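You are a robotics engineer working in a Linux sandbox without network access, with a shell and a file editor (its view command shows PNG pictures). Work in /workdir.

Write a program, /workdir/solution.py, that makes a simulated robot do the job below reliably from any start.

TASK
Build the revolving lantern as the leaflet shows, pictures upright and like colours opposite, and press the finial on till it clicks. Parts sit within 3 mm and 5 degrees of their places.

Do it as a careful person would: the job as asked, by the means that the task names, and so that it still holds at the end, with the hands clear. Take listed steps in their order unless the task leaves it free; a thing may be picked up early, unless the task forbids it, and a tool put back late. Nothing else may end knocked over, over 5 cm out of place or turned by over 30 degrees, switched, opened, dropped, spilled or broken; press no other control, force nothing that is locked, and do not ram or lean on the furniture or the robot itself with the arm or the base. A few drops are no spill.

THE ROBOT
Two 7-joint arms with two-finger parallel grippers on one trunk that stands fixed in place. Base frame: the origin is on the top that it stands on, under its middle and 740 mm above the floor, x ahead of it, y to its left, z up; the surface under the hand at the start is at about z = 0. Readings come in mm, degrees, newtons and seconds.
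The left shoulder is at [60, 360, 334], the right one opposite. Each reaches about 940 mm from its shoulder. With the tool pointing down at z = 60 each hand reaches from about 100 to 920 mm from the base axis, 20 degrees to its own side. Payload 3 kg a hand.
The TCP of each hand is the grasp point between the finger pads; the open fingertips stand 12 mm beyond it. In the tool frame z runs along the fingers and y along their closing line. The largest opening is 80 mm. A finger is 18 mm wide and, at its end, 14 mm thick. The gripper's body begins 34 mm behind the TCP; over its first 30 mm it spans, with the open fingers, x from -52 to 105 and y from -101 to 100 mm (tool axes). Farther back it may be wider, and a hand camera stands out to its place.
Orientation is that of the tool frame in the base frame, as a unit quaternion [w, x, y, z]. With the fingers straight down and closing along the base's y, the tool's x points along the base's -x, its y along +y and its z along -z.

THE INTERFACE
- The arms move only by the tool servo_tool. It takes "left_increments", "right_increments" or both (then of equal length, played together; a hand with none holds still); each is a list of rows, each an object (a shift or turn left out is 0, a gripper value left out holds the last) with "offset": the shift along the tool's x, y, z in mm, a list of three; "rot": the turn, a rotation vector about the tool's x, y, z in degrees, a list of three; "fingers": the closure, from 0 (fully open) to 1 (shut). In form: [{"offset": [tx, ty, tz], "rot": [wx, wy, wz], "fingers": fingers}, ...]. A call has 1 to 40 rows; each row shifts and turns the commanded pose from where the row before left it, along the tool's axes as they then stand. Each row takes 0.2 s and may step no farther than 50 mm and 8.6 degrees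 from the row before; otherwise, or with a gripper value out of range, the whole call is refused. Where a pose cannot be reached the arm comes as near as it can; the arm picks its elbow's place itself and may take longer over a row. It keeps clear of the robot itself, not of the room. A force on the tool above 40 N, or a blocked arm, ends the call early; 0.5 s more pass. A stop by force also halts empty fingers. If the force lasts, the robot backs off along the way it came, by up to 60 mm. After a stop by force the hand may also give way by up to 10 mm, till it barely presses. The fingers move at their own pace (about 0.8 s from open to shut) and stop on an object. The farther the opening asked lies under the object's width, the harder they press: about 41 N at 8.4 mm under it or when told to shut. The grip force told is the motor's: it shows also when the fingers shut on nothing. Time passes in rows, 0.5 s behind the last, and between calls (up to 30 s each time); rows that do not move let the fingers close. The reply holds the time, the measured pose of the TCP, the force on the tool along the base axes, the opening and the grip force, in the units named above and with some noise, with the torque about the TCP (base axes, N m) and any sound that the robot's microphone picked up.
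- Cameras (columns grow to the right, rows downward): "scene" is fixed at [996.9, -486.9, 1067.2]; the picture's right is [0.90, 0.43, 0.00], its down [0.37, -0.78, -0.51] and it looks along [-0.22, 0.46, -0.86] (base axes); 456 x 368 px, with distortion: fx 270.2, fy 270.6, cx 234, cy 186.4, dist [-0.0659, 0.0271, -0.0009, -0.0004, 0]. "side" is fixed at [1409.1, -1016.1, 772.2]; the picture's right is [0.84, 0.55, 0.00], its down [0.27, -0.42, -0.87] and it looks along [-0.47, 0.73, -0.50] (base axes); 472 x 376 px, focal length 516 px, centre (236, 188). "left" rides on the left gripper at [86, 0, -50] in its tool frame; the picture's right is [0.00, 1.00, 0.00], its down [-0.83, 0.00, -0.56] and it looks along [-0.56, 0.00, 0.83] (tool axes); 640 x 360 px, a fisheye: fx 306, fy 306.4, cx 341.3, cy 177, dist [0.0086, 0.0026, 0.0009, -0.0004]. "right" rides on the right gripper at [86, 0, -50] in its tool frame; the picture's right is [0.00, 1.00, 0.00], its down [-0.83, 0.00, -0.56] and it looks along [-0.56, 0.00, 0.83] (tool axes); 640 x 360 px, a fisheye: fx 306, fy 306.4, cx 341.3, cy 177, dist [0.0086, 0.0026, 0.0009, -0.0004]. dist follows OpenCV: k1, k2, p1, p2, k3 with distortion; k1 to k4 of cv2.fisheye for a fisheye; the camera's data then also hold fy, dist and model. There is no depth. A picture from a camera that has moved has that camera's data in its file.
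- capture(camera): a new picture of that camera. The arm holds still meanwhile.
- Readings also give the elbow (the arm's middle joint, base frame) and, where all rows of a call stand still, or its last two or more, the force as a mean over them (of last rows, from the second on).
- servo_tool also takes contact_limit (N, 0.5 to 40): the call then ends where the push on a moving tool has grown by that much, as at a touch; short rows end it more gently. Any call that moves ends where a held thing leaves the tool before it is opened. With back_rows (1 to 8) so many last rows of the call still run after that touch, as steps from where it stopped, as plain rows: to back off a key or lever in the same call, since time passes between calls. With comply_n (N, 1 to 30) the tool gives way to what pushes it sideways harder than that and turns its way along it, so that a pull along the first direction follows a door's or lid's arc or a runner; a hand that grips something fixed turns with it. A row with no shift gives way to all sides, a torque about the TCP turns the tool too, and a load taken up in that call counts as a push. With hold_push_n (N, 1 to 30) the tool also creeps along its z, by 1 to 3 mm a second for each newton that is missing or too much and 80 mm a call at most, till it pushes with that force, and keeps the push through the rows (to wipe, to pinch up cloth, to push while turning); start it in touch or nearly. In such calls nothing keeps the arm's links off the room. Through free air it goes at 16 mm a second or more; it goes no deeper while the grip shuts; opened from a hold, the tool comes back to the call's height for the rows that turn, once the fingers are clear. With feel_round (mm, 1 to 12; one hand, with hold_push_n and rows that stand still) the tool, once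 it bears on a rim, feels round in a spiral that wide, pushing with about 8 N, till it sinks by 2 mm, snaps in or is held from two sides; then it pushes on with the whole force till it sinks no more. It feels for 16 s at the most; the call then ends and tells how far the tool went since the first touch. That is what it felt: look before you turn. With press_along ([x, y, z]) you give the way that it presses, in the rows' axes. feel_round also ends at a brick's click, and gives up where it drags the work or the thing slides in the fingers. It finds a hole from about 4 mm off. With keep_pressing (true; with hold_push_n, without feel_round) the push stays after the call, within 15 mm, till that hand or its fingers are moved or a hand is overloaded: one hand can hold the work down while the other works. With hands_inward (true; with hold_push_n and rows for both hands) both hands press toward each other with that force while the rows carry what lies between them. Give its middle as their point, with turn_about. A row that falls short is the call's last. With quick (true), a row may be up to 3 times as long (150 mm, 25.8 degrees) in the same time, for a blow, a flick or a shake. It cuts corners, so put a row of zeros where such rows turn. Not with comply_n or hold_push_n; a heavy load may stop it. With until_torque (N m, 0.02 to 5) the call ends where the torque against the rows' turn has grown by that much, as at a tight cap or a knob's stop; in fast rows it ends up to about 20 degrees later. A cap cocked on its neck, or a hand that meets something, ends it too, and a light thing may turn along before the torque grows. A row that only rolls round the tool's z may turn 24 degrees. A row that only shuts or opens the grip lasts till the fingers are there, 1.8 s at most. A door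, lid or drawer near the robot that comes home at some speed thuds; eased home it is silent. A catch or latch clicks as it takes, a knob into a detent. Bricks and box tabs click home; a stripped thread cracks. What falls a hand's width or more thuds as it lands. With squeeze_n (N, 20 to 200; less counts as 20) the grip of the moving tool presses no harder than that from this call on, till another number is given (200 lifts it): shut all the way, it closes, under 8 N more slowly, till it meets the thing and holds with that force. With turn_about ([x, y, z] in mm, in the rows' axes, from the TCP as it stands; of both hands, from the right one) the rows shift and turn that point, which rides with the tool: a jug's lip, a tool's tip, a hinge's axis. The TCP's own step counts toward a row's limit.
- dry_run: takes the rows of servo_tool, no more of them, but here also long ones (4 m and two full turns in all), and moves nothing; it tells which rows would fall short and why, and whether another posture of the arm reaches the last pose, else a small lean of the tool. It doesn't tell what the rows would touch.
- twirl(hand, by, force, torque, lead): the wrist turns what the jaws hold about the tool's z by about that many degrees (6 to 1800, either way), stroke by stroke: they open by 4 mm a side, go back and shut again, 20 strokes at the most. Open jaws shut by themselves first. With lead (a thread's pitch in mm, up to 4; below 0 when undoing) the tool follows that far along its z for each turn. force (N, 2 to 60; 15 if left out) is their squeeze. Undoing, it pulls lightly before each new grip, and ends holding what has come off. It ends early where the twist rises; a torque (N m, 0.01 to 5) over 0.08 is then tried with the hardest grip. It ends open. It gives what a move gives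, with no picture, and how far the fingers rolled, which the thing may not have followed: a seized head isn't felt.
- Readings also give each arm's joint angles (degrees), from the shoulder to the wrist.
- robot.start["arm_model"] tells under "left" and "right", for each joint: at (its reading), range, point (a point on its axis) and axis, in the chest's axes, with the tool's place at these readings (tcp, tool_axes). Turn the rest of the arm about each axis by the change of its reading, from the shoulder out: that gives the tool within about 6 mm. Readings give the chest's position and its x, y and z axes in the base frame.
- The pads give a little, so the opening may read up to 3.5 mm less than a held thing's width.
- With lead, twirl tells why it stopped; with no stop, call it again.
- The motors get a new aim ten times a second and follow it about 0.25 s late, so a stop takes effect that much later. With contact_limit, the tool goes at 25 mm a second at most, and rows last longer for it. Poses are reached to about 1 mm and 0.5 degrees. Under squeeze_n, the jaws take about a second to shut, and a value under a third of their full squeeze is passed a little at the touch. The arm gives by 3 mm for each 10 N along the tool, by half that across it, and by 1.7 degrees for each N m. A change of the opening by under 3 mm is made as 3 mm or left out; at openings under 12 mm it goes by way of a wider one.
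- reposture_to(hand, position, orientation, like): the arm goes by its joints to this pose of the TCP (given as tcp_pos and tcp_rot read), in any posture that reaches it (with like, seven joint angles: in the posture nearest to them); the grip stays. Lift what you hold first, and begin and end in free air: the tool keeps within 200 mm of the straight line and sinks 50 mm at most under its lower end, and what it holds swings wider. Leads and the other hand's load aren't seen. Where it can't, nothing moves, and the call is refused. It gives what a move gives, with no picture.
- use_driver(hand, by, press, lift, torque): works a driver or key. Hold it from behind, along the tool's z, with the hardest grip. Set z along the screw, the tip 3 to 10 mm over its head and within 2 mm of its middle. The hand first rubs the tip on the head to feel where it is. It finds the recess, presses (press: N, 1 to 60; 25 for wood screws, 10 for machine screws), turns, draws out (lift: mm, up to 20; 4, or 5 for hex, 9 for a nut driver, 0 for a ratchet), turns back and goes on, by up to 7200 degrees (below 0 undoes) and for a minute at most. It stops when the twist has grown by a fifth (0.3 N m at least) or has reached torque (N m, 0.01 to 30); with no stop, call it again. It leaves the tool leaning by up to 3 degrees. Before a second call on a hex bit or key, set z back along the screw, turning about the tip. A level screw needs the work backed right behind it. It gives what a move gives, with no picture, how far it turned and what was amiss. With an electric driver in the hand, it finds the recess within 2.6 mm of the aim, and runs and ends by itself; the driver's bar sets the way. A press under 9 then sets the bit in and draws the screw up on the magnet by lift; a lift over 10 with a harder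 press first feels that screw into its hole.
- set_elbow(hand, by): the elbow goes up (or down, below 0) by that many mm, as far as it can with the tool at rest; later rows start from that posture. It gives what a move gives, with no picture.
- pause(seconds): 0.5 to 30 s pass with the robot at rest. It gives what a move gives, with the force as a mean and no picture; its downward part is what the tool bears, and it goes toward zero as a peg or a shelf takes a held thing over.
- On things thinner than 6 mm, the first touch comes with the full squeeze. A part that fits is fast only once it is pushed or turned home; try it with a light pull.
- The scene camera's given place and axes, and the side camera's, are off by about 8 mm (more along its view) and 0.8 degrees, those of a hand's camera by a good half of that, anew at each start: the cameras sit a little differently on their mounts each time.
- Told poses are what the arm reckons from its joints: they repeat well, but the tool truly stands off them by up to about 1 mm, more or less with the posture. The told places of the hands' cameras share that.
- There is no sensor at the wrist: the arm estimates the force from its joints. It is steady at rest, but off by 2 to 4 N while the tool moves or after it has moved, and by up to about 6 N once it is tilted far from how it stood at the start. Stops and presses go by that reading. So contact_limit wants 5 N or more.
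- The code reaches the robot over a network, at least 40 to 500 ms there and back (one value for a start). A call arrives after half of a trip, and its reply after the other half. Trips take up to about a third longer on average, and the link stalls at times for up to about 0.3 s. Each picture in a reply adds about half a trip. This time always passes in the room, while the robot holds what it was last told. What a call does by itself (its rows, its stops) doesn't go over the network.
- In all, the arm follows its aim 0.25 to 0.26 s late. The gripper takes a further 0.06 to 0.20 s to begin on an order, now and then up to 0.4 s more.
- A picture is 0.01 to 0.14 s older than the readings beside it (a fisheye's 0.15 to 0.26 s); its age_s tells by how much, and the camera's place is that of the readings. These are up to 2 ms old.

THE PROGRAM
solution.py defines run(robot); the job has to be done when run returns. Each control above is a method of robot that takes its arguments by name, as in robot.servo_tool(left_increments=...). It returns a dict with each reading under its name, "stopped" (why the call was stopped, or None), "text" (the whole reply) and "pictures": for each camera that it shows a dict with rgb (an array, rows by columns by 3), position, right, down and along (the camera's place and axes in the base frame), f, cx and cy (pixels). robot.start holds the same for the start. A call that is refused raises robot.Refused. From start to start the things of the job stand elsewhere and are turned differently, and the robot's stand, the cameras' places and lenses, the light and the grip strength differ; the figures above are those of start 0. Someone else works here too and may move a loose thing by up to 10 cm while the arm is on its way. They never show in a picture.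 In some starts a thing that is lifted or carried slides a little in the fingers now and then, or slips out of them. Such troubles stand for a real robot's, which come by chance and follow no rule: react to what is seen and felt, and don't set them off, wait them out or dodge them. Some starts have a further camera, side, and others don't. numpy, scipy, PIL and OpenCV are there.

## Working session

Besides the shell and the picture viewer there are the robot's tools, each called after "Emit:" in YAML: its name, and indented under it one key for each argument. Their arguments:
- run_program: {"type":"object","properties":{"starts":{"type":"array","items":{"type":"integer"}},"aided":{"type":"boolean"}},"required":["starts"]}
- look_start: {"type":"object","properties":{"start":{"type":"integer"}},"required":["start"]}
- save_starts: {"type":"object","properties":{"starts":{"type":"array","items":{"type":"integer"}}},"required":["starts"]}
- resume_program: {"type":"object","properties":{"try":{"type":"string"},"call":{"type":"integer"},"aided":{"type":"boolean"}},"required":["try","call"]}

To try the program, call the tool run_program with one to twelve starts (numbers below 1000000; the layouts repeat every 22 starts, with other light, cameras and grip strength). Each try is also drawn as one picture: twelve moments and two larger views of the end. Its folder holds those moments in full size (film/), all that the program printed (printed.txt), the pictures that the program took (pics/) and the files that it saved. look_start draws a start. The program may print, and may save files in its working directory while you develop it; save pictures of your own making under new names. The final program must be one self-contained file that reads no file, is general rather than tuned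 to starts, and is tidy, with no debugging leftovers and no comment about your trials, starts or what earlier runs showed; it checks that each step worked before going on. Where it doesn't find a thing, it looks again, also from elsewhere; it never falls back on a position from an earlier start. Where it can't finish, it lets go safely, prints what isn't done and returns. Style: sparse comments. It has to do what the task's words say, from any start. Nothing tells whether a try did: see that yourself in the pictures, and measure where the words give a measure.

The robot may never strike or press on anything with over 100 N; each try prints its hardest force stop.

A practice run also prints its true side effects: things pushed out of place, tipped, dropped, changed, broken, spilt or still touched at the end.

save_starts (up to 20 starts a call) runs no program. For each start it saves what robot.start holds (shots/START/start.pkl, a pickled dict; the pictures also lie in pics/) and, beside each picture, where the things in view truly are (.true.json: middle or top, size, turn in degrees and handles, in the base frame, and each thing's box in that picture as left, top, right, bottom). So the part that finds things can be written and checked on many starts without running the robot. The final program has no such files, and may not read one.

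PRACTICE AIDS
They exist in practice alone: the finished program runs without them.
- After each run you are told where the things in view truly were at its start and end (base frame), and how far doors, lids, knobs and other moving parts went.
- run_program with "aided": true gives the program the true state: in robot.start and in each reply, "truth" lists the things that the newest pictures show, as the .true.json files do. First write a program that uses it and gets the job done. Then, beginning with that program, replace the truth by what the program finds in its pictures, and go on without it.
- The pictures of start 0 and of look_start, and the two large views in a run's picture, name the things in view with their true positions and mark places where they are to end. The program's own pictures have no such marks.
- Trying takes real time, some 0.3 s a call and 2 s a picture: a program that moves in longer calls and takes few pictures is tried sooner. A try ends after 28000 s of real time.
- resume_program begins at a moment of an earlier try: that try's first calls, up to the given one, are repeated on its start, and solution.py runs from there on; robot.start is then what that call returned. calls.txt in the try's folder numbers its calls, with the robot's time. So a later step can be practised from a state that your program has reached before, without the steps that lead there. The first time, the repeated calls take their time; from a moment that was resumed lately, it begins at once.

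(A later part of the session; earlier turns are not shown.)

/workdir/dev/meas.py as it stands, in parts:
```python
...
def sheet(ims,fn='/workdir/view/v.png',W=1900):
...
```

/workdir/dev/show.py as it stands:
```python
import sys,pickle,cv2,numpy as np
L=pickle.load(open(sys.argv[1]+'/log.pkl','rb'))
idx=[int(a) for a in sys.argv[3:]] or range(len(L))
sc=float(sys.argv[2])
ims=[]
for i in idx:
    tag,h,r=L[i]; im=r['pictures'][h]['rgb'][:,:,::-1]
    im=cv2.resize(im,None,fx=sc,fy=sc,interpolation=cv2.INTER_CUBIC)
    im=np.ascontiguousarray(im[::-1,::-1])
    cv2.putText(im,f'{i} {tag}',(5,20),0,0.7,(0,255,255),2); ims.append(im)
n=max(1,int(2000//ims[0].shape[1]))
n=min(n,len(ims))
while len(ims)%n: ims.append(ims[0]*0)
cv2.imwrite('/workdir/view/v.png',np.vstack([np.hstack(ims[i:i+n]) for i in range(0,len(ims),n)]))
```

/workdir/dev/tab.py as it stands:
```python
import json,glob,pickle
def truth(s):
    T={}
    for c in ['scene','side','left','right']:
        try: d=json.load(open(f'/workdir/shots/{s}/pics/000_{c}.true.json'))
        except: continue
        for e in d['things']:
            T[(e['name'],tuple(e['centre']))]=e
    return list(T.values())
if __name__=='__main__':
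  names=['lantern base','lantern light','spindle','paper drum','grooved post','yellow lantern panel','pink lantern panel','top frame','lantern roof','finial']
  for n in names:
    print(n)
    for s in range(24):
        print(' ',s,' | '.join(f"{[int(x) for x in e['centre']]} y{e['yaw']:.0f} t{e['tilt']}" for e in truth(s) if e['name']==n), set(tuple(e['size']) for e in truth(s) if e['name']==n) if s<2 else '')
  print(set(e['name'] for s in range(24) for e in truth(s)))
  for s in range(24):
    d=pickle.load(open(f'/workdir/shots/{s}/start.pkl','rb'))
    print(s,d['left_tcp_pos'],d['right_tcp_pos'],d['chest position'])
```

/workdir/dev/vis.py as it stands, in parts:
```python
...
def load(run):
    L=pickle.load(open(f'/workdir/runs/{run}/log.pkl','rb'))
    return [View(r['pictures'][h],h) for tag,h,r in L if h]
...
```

View /workdir/view/a.png

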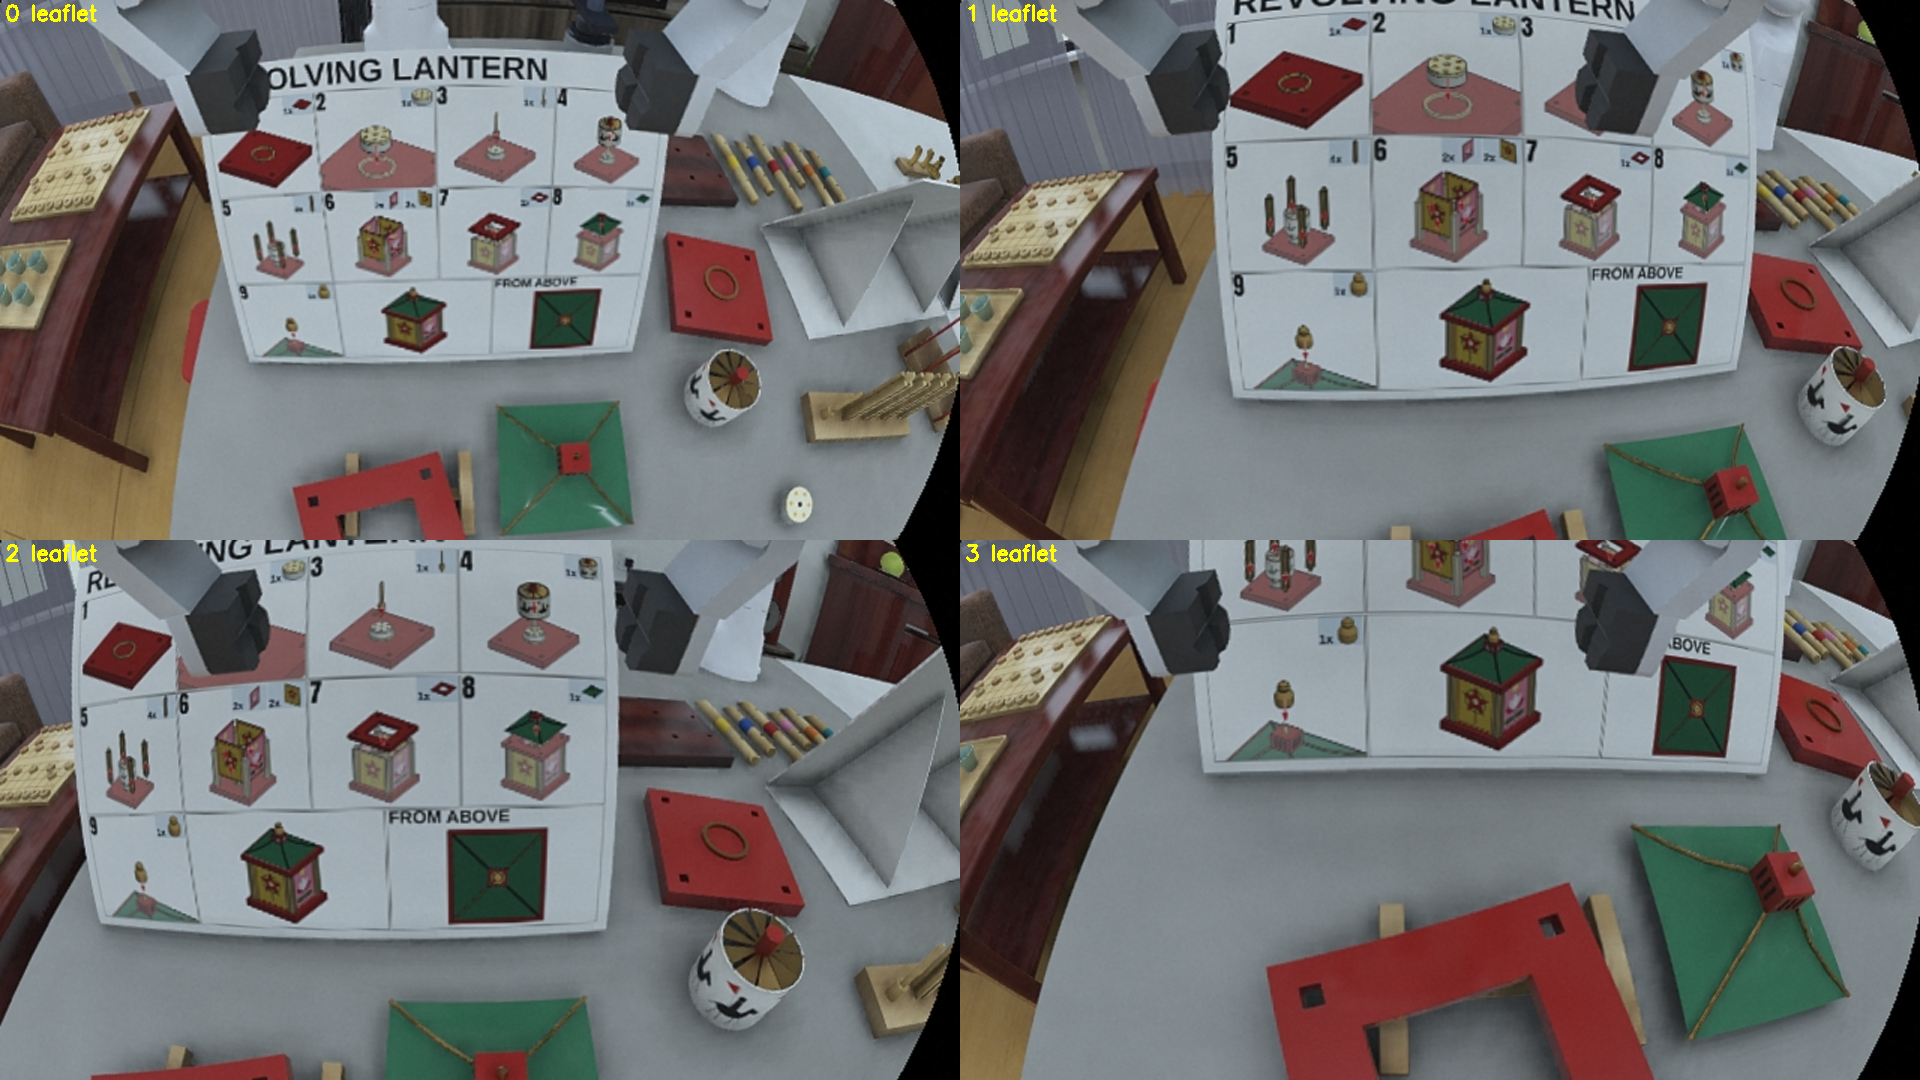

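View /workdir/view/b.png

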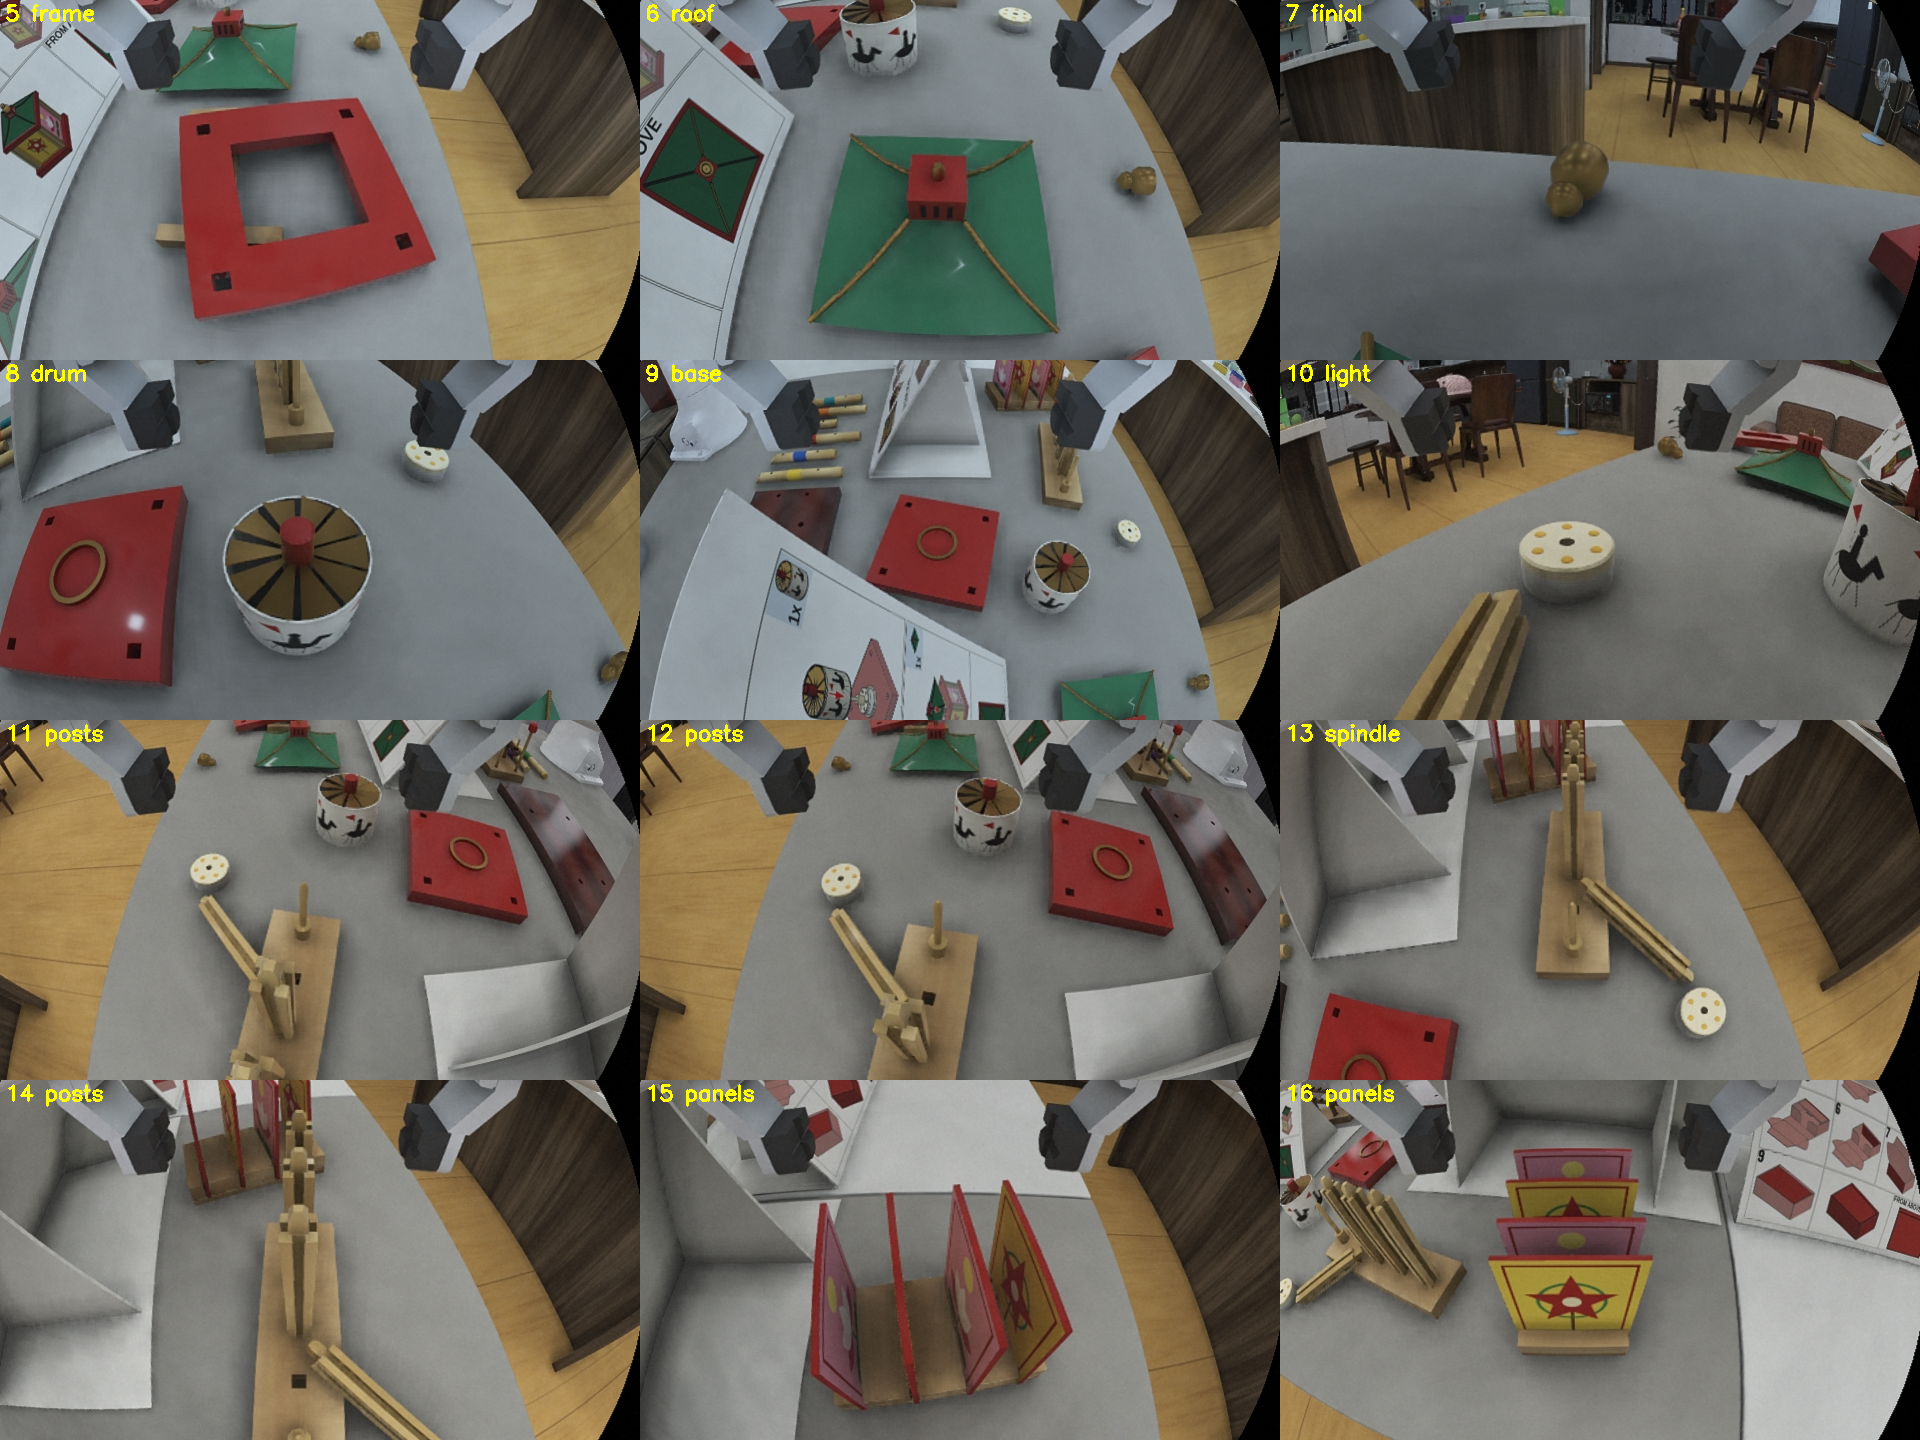

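```bash
cd /workdir; mkdir -p src; cat > src/a_geom.py <<'E'
"""Builds the revolving lantern with two arms and their hand cameras (mm, degrees, base frame)."""
import itertools

import cv2
import numpy as np
from scipy.optimize import least_squares
from scipy.spatial.transform import Rotation

HANDS = ('right', 'left')
OTHER = {'right': 'left', 'left': 'right'}
UP = np.array([0., 0., 1.])


class Failed(Exception):
    """A step could not be done."""


# ---------------------------------------------------------------- poses

def pose(x=0., y=0., z=0., yaw=0., pitch=0., roll=0.):
    T = np.eye(4)
    T[:3, :3] = Rotation.from_euler('ZYX', [yaw, pitch, roll], degrees=True).as_matrix()
    T[:3, 3] = x, y, z
    return T


def twist(d):
    T = np.eye(4)
    T[:3, :3] = Rotation.from_rotvec(d[3:], degrees=True).as_matrix()
    T[:3, 3] = d[:3]
    return T


def moved(T, shift):
    T = np.array(T)
    T[..., :3, 3] += shift
    return T


def apply(T, points):
    return np.asarray(points, float) @ T[:3, :3].T + T[:3, 3]


def inv(T):
    return np.linalg.inv(T)


def unit(v):
    return v / (np.linalg.norm(v, axis=-1, keepdims=True) + 1e-12)


def dot(a, b):
    return (a * b).sum(-1)


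def yaw_of(T):
    return np.degrees(np.arctan2(T[1, 0], T[0, 0]))


def lean_of(T):
    return np.degrees(np.arccos(np.clip(T[2, 2], -1, 1)))


def rotvec(R):
    return Rotation.from_matrix(R).as_rotvec(degrees=True)


def tool_pose(point, heading, tilt=0., spin=0.):
    """Fingers leaning by tilt toward heading; with no spin the camera rides on the upper side."""
    return pose(*point, heading, 180 - tilt) @ pose(yaw=180 + spin)
E
cat > src/b_arm.py <<'E'


# ---------------------------------------------------------------- arm model

LINKS = ((0, 0, 0), (0, 0, -90), (0, 316, 90), (82.5, 0, 90), (-82.5, 384, -90), (0, 0, 90), (88, 0, 90))
TOOL_LENGTH = 207.
STRAIGHT_ELBOW = np.arctan2(82.5, 316) + np.arctan2(82.5, 384)


class Arm:
    def __init__(self, hand, chest):
        self.hand = hand
        s = self.side = 1 if hand == 'right' else -1
        self.shoulder = np.array(chest, float) + [60, -360 * s, 0]
        self.signs = np.array([s, 1, s, -1, s, -1, s])
        self.zero = np.array([0, 0, 0, 0, 0, 180, 0])
        self.low = np.radians([-156, -92, -156, -166, -156, 10, -45 * s - 154])
        self.high = np.radians([156, 92, 156, -39, 156, 200, -45 * s + 154])
        # Balls (x, y, z, radius) that cover the links, by the frame that they ride on.
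        self.link_balls = {
            2: [(0, 0, -190, 75), (0, 0, -100, 75), (40, 0, -20, 85)],
            3: [(0, 0, 45, 75), (0, 0, -45, 75), (-70, 50, 0, 78)],
            4: [(0, 0, -275, 64), (0, 0, -228, 64), (0, 60 * s, -185, 44), (0, 80 * s, -150, 37),
                (0, 85 * s, -120, 36), (0, 85 * s, -90, 37), (0, 85 * s, -55, 44), (0, 82 * s, 0, 57),
                (0, 38 * s, 0, 57), (0, -6 * s, 0, 57)],
            7: [(0, 0, -228, 54), (0, 0, -190, 54)]}
        body = [(x, y, -46, 15) for x in (-11, 11) for y in np.linspace(-90, 90, 13)]
        body += [(0, y, -70, 27) for y in np.linspace(-79, 79, 9)]
        body += [(0, y, -90, 28) for y in np.linspace(-77, 77, 7)]
        body += [(x, y, -62, 18) for x in (-16, 16) for y in (-30, -10, 10, 30)]
        body += [(-42, y, z, 14) for y in (-8, 8) for z in (-53, -71)]
        body += [(x, y, z, 15) for x in (85, 100) for y in (-7, 7) for z in (-58, -73)]
        body += [(40, 0, -88, 20), (62, 0, -80, 20), (0, 0, -128, 50), (0, 0, -155, 50),
                 (0, -68 * s, -134, 33), (0, 65 * s, -120, 18), (0, 90 * s, -120, 18)]
        self.body_balls = np.array(body, float)

    def from_readings(self, angles):
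        return np.radians(self.zero + self.signs * np.array(angles, float))

    def to_readings(self, q):
        return ((np.degrees(q) - self.zero) * self.signs).tolist()

    def frames(self, q):
        q = np.atleast_2d(q)
        T, out = moved(np.eye(4), self.shoulder), []
        for (a, d, alpha), angle in zip(LINKS, q.T):
            turn = np.tile(np.eye(4), (len(q), 1, 1))
            turn[:, 0, 0] = turn[:, 1, 1] = np.cos(angle)
            turn[:, 1, 0] = np.sin(angle)
            turn[:, 0, 1] = -turn[:, 1, 0]
            turn[:, 2, 3] = d
            T = T @ pose(a, roll=alpha) @ turn
            out.append(T)
        return np.stack(out + [T @ pose(z=TOOL_LENGTH, yaw=180)], 1)

    def allows(self, q):
        return ((q > self.low) & (q < self.high)).all(-1)

    def solve(self, T, swivel):
        """Joints for tool poses T with the elbow swung sideways by swivel; nan where out of reach."""
        upper, fore = np.hypot(316, 82.5), np.hypot(384, 82.5)
        axis = T[:, :3, 2]
        flange = T[:, :3, 3] - TOOL_LENGTH * axis - self.shoulder
        forearm = unit(flange) - .5 * UP
        swivel = np.radians(swivel)[:, None]
        for _ in range(12):
            wrist = flange - 88 * unit(forearm - dot(forearm, axis)[:, None] * axis)
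            d = np.linalg.norm(wrist, axis=1, keepdims=True)
            u = wrist / d
            across = unit(np.cross(UP, u))
            v = np.cos(swivel) * np.cross(u, across) + np.sin(swivel) * across
            rise = np.arccos(np.clip((upper**2 + d**2 - fore**2) / (2 * upper * d), -1, 1)) + np.arctan2(82.5, 316)
            fall = np.arccos(np.clip((fore**2 + d**2 - upper**2) / (2 * fore * d), -1, 1)) + np.arctan2(82.5, 384)
            forearm = np.cos(fall) * u - np.sin(fall) * v
        z3, x3 = np.cos(rise) * u + np.sin(rise) * v, np.sin(rise) * u - np.cos(rise) * v
        back = np.where(dot(z3[:, :2], u[:, :2]) < 0, -1, 1)
        q = np.zeros((len(T), 7))
        q[:, 0] = np.arctan2(back * z3[:, 1], back * z3[:, 0])
        q[:, 1] = back * np.arccos(z3[:, 2])
        local = np.einsum('nji,nj->ni', self.frames(q)[:, 2, :3, :3], x3)
        q[:, 2] = np.arctan2(local[:, 1], local[:, 0])
        q[:, 3] = -(rise + fall)[:, 0]
        R = self.frames(q)[:, 3, :3, :3].transpose(0, 2, 1) @ T[:, :3, :3]
        q[:, 4] = np.arctan2(-R[:, 2, 2], R[:, 0, 2])
        q[:, 5] = np.arccos(np.clip(-R[:, 1, 2], -1, 1))
        middle = (self.low[6] + self.high[6]) / 2
        q[:, 6] = (np.arctan2(R[:, 1, 1], -R[:, 1, 0]) - middle + np.pi) % (2 * np.pi) - np.pi + middle
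        miss = np.linalg.norm(self.frames(q)[:, 7, :3, 3] - T[:, :3, 3], axis=1)
        q[(miss > .5) | ~self.allows(q)] = np.nan
        return q

    def follow(self, q, T, steps):
        """Joints after a straight servo move from q to the tool poses T; nan where it falls short."""
        lost = np.isnan(q[:, 0])
        q = np.where(lost[:, None], (self.low + self.high) / 2, q)
        for left in list(range(steps, 0, -1)) + [1]:
            F = self.frames(q)
            axes, tcp = F[:, :7, :3, 2], F[:, 7, :3, 3]
            J = np.concatenate([np.cross(axes, tcp[:, None] - F[:, :7, :3, 3]) / 300, axes], 2)
            turn = np.radians(rotvec(T[:, :3, :3] @ F[:, 7, :3, :3].transpose(0, 2, 1)))
            error = np.hstack([(T[:, :3, 3] - tcp) / 300, turn])[..., None] / left
            q = q + (J @ np.linalg.solve(J.transpose(0, 2, 1) @ J + 1e-5 * np.eye(6), error))[..., 0]
            lost |= ~self.allows(q)
        q[lost | (np.abs(error).max((1, 2)) > .02)] = np.nan
        return q

    def hand_balls(self, gap):
        rows = [(x, 7, z, 6.5) for x in (-3, 3) for z in (5.5, -3)] + [(0, 11, -14, 10), (0, 15, -26, 11)]
        fingers = [(x, s * (gap / 2 + y), z, r) for x, y, z, r in rows for s in (-1, 1)]
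        return np.vstack([fingers, self.body_balls])

    def balls(self, q, tool_balls=None):
        F = self.frames(q)
        parts = list(self.link_balls.items()) + ([] if tool_balls is None else [(7, tool_balls)])
        return np.concatenate([placed_balls(F[:, i], np.array(b, float)) for i, b in parts], 1)


def placed_balls(T, balls):
    centres = balls[:, :3] @ T[:, :3, :3].transpose(0, 2, 1) + T[:, None, :3, 3]
    return np.concatenate([centres, np.broadcast_to(balls[:, 3:], centres.shape[:2] + (1,))], 2)


class Solids:
    """Boxes with rounded upright edges: (pose, half sizes, corner radius)."""

    def __init__(self, boxes):
        self.boxes = [(inv(T).astype(np.float32), np.array(half, np.float32), r) for T, half, r in boxes]

    def distance(self, points, radius=0., cap=60.):
        flat = points.reshape(-1, 3).astype(np.float32)
        radius = np.broadcast_to(radius, points.shape[:-1]).ravel().astype(np.float32)
        best = np.full(len(flat), cap, np.float32)
        for back, half, r in self.boxes:
            d = np.abs(back[:3, :3] @ flat.T + back[:3, 3:]) - half[:, None]
            near = np.flatnonzero(np.maximum(np.maximum(d[0], d[1]), d[2]) - radius < best)
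            x, y, z = d[0, near] + r, d[1, near] + r, d[2, near]
            side = np.hypot(np.maximum(x, 0), np.maximum(y, 0)) + np.minimum(np.maximum(x, y), 0) - r
            full = np.hypot(np.maximum(side, 0), np.maximum(z, 0)) + np.minimum(np.maximum(side, z), 0)
            best[near] = np.minimum(best[near], full - radius[near])
        return best.reshape(points.shape[:-1])

    def clearance(self, balls):
        return self.distance(balls[..., :3], balls[..., 3]).min(-1)
E
cat > dev/build.py <<'E'
import glob,sys,re
def text(files,final=False):
    out=''.join(open(f).read() for f in files)
    if final: out=''.join(l for l in out.splitlines(True) if not l.rstrip().endswith('#DEV'))
    return out
def load(*extra):
    import types
    m=types.ModuleType('sol'); src=text(sorted(glob.glob('/workdir/src/[a-x]_*.py'))+list(extra))
    open('/tmp/sol_all.py','w').write(src)
    exec(compile(src,'/tmp/sol_all.py','exec'),m.__dict__); sys.modules['sol']=m
    return m
if __name__=='__main__':
    final='final' in sys.argv
    extra=[a for a in sys.argv[1:] if a.endswith('.py')]
    open('/workdir/solution.py','w').write(text(sorted(glob.glob('/workdir/src/[a-x]_*.py'))+extra,final))
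E
cd dev; python - <<'E'
import build,pickle,time
build.load()
from sol import *
import lib0
print(np.round(tool_pose((0,0,0),0)[:3,:3],2))
for a in ((20,30,40),(-50,10,120)): print(np.abs(tool_pose((0,0,0),*a)[:3,:3]-lib0.T(*a)).max(), np.abs(tool_pose((0,0,0),a[0],a[1],-a[2])[:3,:3]-lib0.T(*a)).max())
for s in range(0,24,4):
    d=pickle.load(open(f'/workdir/shots/{s}/start.pkl','rb'))
    for h in HANDS:
        A=Arm(h,d['chest position']); q=A.from_readings(d[h+'_joint angles']); F=A.frames(q)[0,7]
        qs=A.solve(np.array([F]*3),np.array([0,20,-20.]))
        print(s,h,d['chest position'],np.round(F[:3,3]-d[h+'_tcp_pos'],1),np.round(np.degrees(q)),np.round(np.degrees(qs[0])))
E
cat /workdir/runs/007_start16/calls.txt | head -30
```

```text
[[ 1.  0.  0.]
 [ 0. -1.  0.]
 [ 0.  0. -1.]]
1.4396926207859084 1.6618474143840836
0.7660444431189783 1.8677473051883278
0 right [-0.0, 0.1, 334.2] [0.2 0.4 0.2] [  10.  -16.    9. -138.    3.  123.   17.] [  19.  -16.    0. -139.    0.  123.   19.]
0 left [-0.0, 0.1, 334.2] [0.1 0.3 0.1] [  49.  -15.   -1. -149.   -0.  134.   48.] [  48.  -15.    0. -149.    0.  135.   48.]
4 right [-0.1, -0.1, 333.9] [-0.4 -0.  -0.5] [   7.    4.    5. -128.   -0.  132.   12.] [  12.    4.   -0. -128.   -0.  132.   12.]
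4 left [-0.1, -0.1, 333.9] [-0.  -0.5 -0.5] [ 72.  23. -30. -97.  13. 116.  38.] [ 45.  20.   0. -97.  -0. 117.  45.]
8 right [0.1, -0.1, 333.9] [ 0.6 -0.3 -0. ] [ -13.   -9.   37. -133.    7.  126.   20.] [  25.   -7.   -0. -133.    0.  126.   25.]
8 left [0.1, -0.1, 333.9] [ 0.3 -0.   0.5] [  -3.   -1.    0. -123.    0.  122.   -3.] [  -3.   -1.    0. -123.   -0.  122.   -3.]
12 right [0.0, 0.1, 334.0] [0.  0.5 0.1] [  14.    8.    6. -117.   -1.  125.   21.] [  20.    8.    0. -117.    0.  125.   20.]
12 left [0.0, 0.1, 334.0] [-0.8  0.  -0.5] [  48.  -15.   -1. -149.   -0.  134.   47.] [  47.  -15.   -0. -149.   -0.  134.   47.]
16 right [0.0, -0.0, 333.9] [ 0.2 -0.2  0.6] [  16.    4.    5. -115.   -0.  120.   22.] [  21.    4.   -0. -115.   -0.  120.   21.]
16 left [0.0, -0.0, 333.9] [-0.1 -0.   0.2] [  49.  -15.   -1. -149.   -0.  134.   48.] [  48.  -15.    0. -149.   -0.  134.   48.]
20 right [0.1, 0.1, 334.1] [ 0.  -0.8 -0.6] [   7.   -1.    4. -119.    0.  118.   12.] [  12.   -1.    0. -119.    0.  118.   12.]
20 left [0.1, 0.1, 334.1] [-0.1 -0.1 -0.3] [  50.  -19.   -2. -146.   -1.  127.   49.] [  48.  -19.    0. -146.   -0.  127.   48.]
1 1.2 s servo_tool
2 2.9 s servo_tool
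3 5.7 s servo_tool
4 8.9 s servo_tool
5 10.9 s reposture_to
6 12.4 s servo_tool
7 12.5 s capture
8 12.8 s capture
9 15.6 s servo_tool
10 16.7 s pause
11 18.2 s servo_tool
12 19.4 s pause
13 20.8 s servo_tool
14 22.0 s pause
15 23.5 s servo_tool
16 24.6 s pause
17 24.8 s capture
18 25.1 s capture
19 26.6 s servo_tool
20 28.2 s servo_tool
21 31.3 s servo_tool
22 32.8 s servo_tool
23 33.0 s capture
24 36.7 s servo_tool
25 36.9 s capture
26 38.8 s servo_tool
27 39.0 s capture
28 40.2 s pause
29 40.4 s capture
30 40.6 s capture
```

```bash
cd /workdir; cat > src/c_parts.py <<'E'


# ---------------------------------------------------------------- parts

def box(hx, hy, z0, z1, x=0., y=0., r=0.):
    return pose(x, y, (z0 + z1) / 2), (hx, hy, (z1 - z0) / 2), r


def rod(r, z0, z1):
    return box(r, r, z0, z1, r=r)


def slope(x0, z0, x1, z1, half_width):
    T = pose((x0 + x1) / 2, 0, (z0 + z1) / 2, pitch=np.degrees(np.arctan2(x1 - x0, z1 - z0)))
    return T, (2.5, half_width, np.hypot(x1 - x0, z1 - z0) / 2), 0


# Each part has its origin in the middle of its lowest face, and z along its upright axis.
SHAPES = {
    'base': [box(70, 70, 0, 18), rod(25, 18, 22)],
    'light': [rod(20, 0, 18)],
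    'spindle': [rod(3, 0, 81), rod(7, 12, 27)],
    'drum': [rod(34, 0, 55), rod(7, 55, 72)],
    'post': [box(4, 4, 0, 132), box(8, 8, 11, 121)],
    'panel': [box(48, 2, 0, 109)],
    'frame': [box(70, 17.5, 0, 12, y=s) for s in (-52.5, 52.5)] + [box(17.5, 70, 0, 12, x=s) for s in (-52.5, 52.5)],
    'roof': [box(34, 34, 0, 10), box(63, 63, 10, 16), box(48, 48, 16, 24), box(31, 31, 24, 33),
             box(13, 13, 33, 54), rod(3, 54, 62)],
    'finial': [rod(10, 0, 19), rod(6.5, 19, 30)],
    'post stand': [box(100, 30, 0, 18)],
    'panel stand': [box(45, 75, 0, 26)],
    'leaflet': [slope(96, 0, -56, 265, 210), slope(-96, 0, -56, 265, 128), box(96, 210, 0, 4)],
}


def solids_of(kind, T):
    return [(T @ local, half, r) for local, half, r in SHAPES[kind]]
E
cat > dev/world0.py <<'E'
from tab import truth
from sol import *
def world(s):
    W={}; T=truth(s); posts=[];panels=[];n=0
    for e in T:
        x,y,z=e['centre']; nm=e['name']; yaw=e['yaw']
        if nm=='lantern base': W['base']=('base',pose(x,y,0,yaw))
        elif nm=='lantern light': W['light']=('light',pose(x,y,0))
        elif nm=='paper drum': W['drum']=('drum',pose(x,y,0))
        elif nm=='spindle': W['spindle']=('spindle',pose(x,y,6))
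        elif nm=='grooved post': posts.append((y,x,yaw))
        elif 'panel' in nm: panels.append((x,y,yaw))
        elif nm=='top frame': W['frame']=('frame',pose(x,y,z-6,yaw))
        elif nm=='lantern roof': W['roof']=('roof',pose(x,y,0,yaw))
        elif nm=='finial': W['finial']=('finial',pose(x,y,z,yaw,109)@pose(z=-15))
        elif 'leaflet' in nm: W[nm]=('leaflet',pose(x,y,0,yaw-90))
    posts.sort(); panels.sort()
    sp=W['spindle'][1][:3,3]; y,x,_=posts[-1]; a=np.degrees(np.arctan2(y-sp[1],x-sp[0]))
    S=pose(sp[0],sp[1],0,a)@pose(80); W['post stand']=('post stand',S)
    for i in range(4): W[f'post{i}']=('post',S@pose(-40+40*i,0,7))
    assert len(panels)==4,(s,panels)
    c=np.mean(panels,0); a=np.degrees(np.arctan2(panels[-1][1]-panels[0][1],panels[-1][0]-panels[0][0]))
    S=pose(c[0],c[1],0,a-90); W['panel stand']=('panel stand',S)
    for i in range(4): W[f'panel{i}']=('panel',S@pose(0,-54+36*i,8))
    return W
E
cat > dev/feas.py <<'E'
import build,time,sys
build.load()
from sol import *
from world0 import world
ARM={h:Arm(h,[0,0,334]) for h in HANDS}
SW=np.array([0,20,-20,40,-40,60,-60.])
def solids(W,skip=()): return Solids([b for k,(kind,T) in W.items() if k not in skip for b in solids_of(kind,T)]+[box(2000,2000,-50,0)])
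def rate(h,T,gap,S,rise=60):
    A=ARM[h]; hb=A.hand_balls(gap)
    c=np.min([S.clearance(placed_balls(moved(T,UP*z),hb)) for z in (0,rise/2,rise)],0)
    out=np.full(len(T),-99.); info=np.zeros((len(T),4))
    idx=np.flatnonzero(c>-10)
    if not len(idx): return out,info
    I=np.repeat(idx,len(SW)); sw=np.tile(SW,len(idx))
    q=A.solve(T[I],sw); ok=~np.isnan(q[:,0]); I,q,sw=I[ok],q[ok],sw[ok]
    if not len(I): return out,info
    q2=A.follow(q,moved(T[I],UP*rise),2); ok=~np.isnan(q2[:,0]); I,q,sw,q2=I[ok],q[ok],sw[ok],q2[ok]
    if not len(I): return out,info
    ca=S.clearance(A.balls(q)); sc=np.minimum(np.minimum(ca,c[I]*4),20)-abs(sw)*.02
    for k in np.argsort(sc): out[I[k]]=sc[k]; info[I[k]]=(c[I[k]],ca[k],sw[k],-np.degrees(q[k,3]))
    return out,info
def low(t): return 12*np.cos(np.radians(t))+9*np.sin(np.radians(t))
R24=range(0,360,10); R4=range(0,360,90)
GR={'light':(R24,lambda t:(0,0,low(t)+5),(0,15,30,40),56),
    'spindle':(R24,lambda t:(0,0,78),(0,15,30,45),20),
    'drum':(R24,lambda t:(0,0,58+low(t)),(0,15,30,40),30),
    'post':(R4,lambda t:(0,0,116),(0,15,30,45),30),
    'panel':((0,180),lambda t:(0,0,106),(0,12,24,36),16),
    'frame':(R4,lambda t:(0,52.5,low(t)),(0,12,24,-12,-24),50),
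    'roof':(R4,lambda t:(0,0,38+low(t)),(0,15,30),44)}
def op(W,name,targets,hands=HANDS):
    kind,P=W[name]; sym,pt,tilts,gap=GR[kind]; res={}
    S1=solids(W); S2=solids(W,(name,))
    G=[(t,sp,tool_pose(pt(t),0,t,sp)) for t in tilts for sp in (0,180)]
    for h in hands:
        Tp=np.array([P@pose(yaw=a)@g for _,_,g in G for a in sym]); Tq=np.array([X@pose(yaw=a)@g for _,_,g in G for X in targets for a in sym])
        a,ia=rate(h,Tp,gap,S1); b,ib=rate(h,Tq,gap-8,S2)
        a=a.reshape(len(G),-1); b=b.reshape(len(G),-1); ia=ia.reshape(len(G),-1,4); ib=ib.reshape(len(G),-1,4)
        sc=np.minimum(a.max(1),b.max(1))-np.array([abs(g[0])*.05 for g in G]); k=sc.argmax()
        res[h]=(sc[k],a.max(),b.max(),G[k][0],G[k][1],ia[k,a[k].argmax()],ib[k,b[k].argmax()])
    return res
def seq(W):
    B=W['base'][1]
    yield 'light',[B@pose(z=18)]
    yield 'spindle',[B@pose(z=24)]
    yield 'drum',[B@pose(z=45)]
    for i in range(4): yield f'post{i}',[B@pose(yaw=90*i)@pose(53,53,7)]
    for i in range(4): yield f'panel{i}',[B@pose(yaw=90*i)@pose(0,53,18)]
    yield 'frame',[B@pose(z=128)]
    yield 'roof',[B@pose(z=130)]
if __name__=='__main__':
  for s in map(int,sys.argv[1:]) if sys.argv[1:] else range(22):
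    W=world(s); line=[]; t=time.time()
    for name,X in seq(W):
        r=op(W,name,X); h=max(r,key=lambda h:r[h][0]); v=r[h]
        if v[0]<8: line.append(f"{name}[pick R{r['right'][1]:.0f} L{r['left'][1]:.0f} place R{r['right'][2]:.0f} L{r['left'][2]:.0f}]".replace('-99','x'))
        W[name]=(W[name][0],X[0])
    print(s,np.round(W['base'][1][:2,3]),' '.join(line),f'{time.time()-t:.0f}s',flush=True)
E
cd dev; python feas.py
```

```text
0 [571.  37.]  1s
1 [765.  -9.] panel2[pick Rx L20 place R20 Lx] 1s
2 [687. -79.]  1s
3 [647. -55.] panel3[pick Rx Lx place R20 L20] 1s
4 [573.  -8.]  2s
5 [715. -62.]  2s
6 [654.  48.] light[pick R-28 Lx place R20 L20] 2s
7 [584. -95.] light[pick Rx L-20 place R20 L20] panel3[pick Rx Lx place R20 L20] 1s
8 [622.  99.] panel2[pick Rx Lx place R20 L20] panel3[pick Rx Lx place R20 L20] 1s
9 [701. -13.] light[pick Rx L-1 place R20 L20] 1s
10 [670.  -1.] panel3[pick Rx Lx place R20 L20] 1s
11 [700.  -3.] light[pick Rx L8 place R20 L20] 1s
12 [629. -18.]  2s
13 [ 606. -115.] light[pick Rx L9 place R20 L20] post2[pick R-6 L0 place R20 L20] panel0[pick Rx Lx place R20 L20] 2s
14 [738. -70.] light[pick Rx L-38 place R20 L20] panel3[pick Rx L20 place R20 Lx] 2s
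15 [ 617. -154.]  2s
16 [627.   5.]  2s
17 [684.  18.] light[pick Rx L-1 place R20 L20] 2s
18 [713.  13.] light[pick Rx L8 place R20 L20] 2s
19 [794. 111.] light[pick Rx Lx place R19 L20] 1s
20 [737.  15.] light[pick R-20 Lx place R20 L20] 2s
21 [727.   5.] drum[pick Rx L-9 place R20 L20] 1s
```

```bash
cd /workdir/dev; cat > feas2.py <<'E'
from feas import *
import feas
def which(W,balls):
    best=(99,)
    for k,(kind,T) in list(W.items())+[('table',(None,None))]:
        S=Solids(solids_of(kind,T) if kind else [box(2000,2000,-50,0)]); d=S.distance(balls[:,:3],balls[:,3])
        if d.min()<best[0]: best=(round(float(d.min()),1),k,int(d.argmin()))
    return best
for A in ARM.values(): A.high[3]=np.radians(-33)
for s,name in [(6,'light'),(7,'light'),(9,'light'),(11,'light'),(13,'light'),(14,'light'),(17,'light'),(18,'light'),(19,'light'),(20,'light'),(21,'drum')]:
    W=world(s); P=W[name][1]; S=solids(W)
    for h in HANDS:
        A=ARM[h]
        C=[(a,t,sp,sw) for a in range(-90,91,6) for t in range(0,56,5) for sp in (0,180) for sw in range(-90,91,10)]
        G={(a,t,sp):P@pose(yaw=a)@tool_pose((-4,0,low(t)+(9 if name=='light' else 61)),0,t,sp) for a,t,sp,sw in C if sw==0}
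        T=np.array([G[c[:3]] for c in C]); q=A.solve(T,np.array([c[3] for c in C],float)); ok=np.flatnonzero(~np.isnan(q[:,0]))
        if not len(ok): continue
        b=A.balls(q[ok],A.body_balls); c=S.clearance(b); k=c.argmax()
        print(s,name,P[:2,3].round(),h,C[ok[k]],which(W,b[k]),np.degrees(q[ok[k]]).round(),'xy',W['xylophone leaflet'][1][1,3],'lan',W['lantern leaflet'][1][:2,3].round())
E
python feas2.py
```

```text
Traceback (most recent call last):
  File "/workdir/dev/feas2.py", line 19, in <module>
    print(s,name,P[:2,3].round(),h,C[ok[k]],which(W,b[k]),np.degrees(q[ok[k]]).round(),'xy',W['xylophone leaflet'][1][1,3],'lan',W['lantern leaflet'][1][:2,3].round())
                                                                                            ~^^^^^^^^^^^^^^^^^^^^^
KeyError: 'xylophone leaflet'
```

```bash
cd /workdir/dev; python - <<'E'
from tab import truth
for s in range(24):
    T=truth(s)
    print(s,[(e['name'][:4],[round(x) for x in e['centre'][:2]],round(e['yaw'])) for e in T if 'leaflet' in e['name'] or e['name']=='beater'],[[round(x) for x in e['centre'][:2]] for e in T if 'panel' in e['name']][::3])
E
ls ../runs/009_start6 ../runs/009_start6/film; cat ../runs/009_start6/printed.txt | tail -30
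```

```text
0 [('beat', [405, -194], -90)] [[813, 439], [705, 421]]
1 [('beat', [405, -194], -90)] [[852, 419], [746, 391]]
2 [('beat', [405, -294], -90)] [[859, 366], [765, 311]]
3 [('lant', [546, -381], 87)] [[886, 430], [776, 431]]
4 [('gift', [551, 770], 90)] [[823, 345], [714, 331]]
5 [('lant', [545, -424], 89)] [[846, 363], [738, 382]]
6 [('lant', [551, -330], 90)] [[849, 464], [741, 446]]
7 [('beat', [405, -294], -90)] [[872, 308], [763, 315]]
8 [('beat', [405, -94], -90)] [[897, 399], [787, 395]]
9 [('gift', [551, 820], 90)] [[818, 427], [708, 419]]
10 [('lant', [556, -374], 88)] [[873, 449], [766, 425]]
11 [('lant', [551, -315], 88)] [[831, 402], [721, 403]]
12 [('beat', [405, -194], -90)] [[825, 415], [719, 441]]
13 [('xylo', [559, 280], -90)] [[813, 296], [710, 335]]
14 [('gift', [551, 770], 90)] [[813, 330], [704, 339]]
15 [('gift', [551, 720], 90)] [[843, 327], [735, 307]]
16 [('beat', [405, -194], -90)] [[826, 426], [717, 409]]
17 [('beat', [405, -194], -90)] [[825, 405], [715, 412]]
18 [('gift', [551, 820], 90)] [[826, 394], [721, 427]]
19 [('lant', [595, -250], 86)] [[839, 493], [730, 503]]
20 [('lant', [547, -370], 87)] [[817, 433], [709, 413]]
21 [('beat', [405, -194], -90)] [[830, 391], [721, 400]]
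22 [('lant', [547, -315], 90)] [[813, 439], [705, 421]]
23 [('lant', [539, -380], 89)] [[852, 419], [746, 391]]
../runs/009_start6:
calls.txt
film
film.png
log.pkl
log.txt
pics
printed.txt
solution.py

../runs/009_start6/film:
00_0s.png
01_5s.png
02_10s.png
03_10s.png
04_17s.png
05_23s.png
06_29s.png
07_35s.png
08_42s.png
09_42s.png
10_48s.png
11_51s.png
```

```bash
cd /workdir; python dev/show.py runs/009_start7 1.0 0 1 2 3 4 5 6 7 8 9 10 11; cp view/v.png view/a.png; cd dev; python - <<'E'
from vis import *
import glob,os
from meas import sheet
ims=[]
for s in range(22):
    run=[os.path.basename(d) for d in glob.glob(f'/workdir/runs/0[01][069]_start{s}') if os.path.exists(d+'/log.pkl')][-1]
    V=load(run); im=V[9].rgb[::-1,::-1,::-1]; im=cv2.resize(im,None,fx=.74,fy=.74,interpolation=cv2.INTER_AREA); cv2.putText(im,str(s),(5,20),0,.7,(0,255,255),2); ims.append(im)
sheet(ims,W=1900)
E
```

```text
(no output)
```

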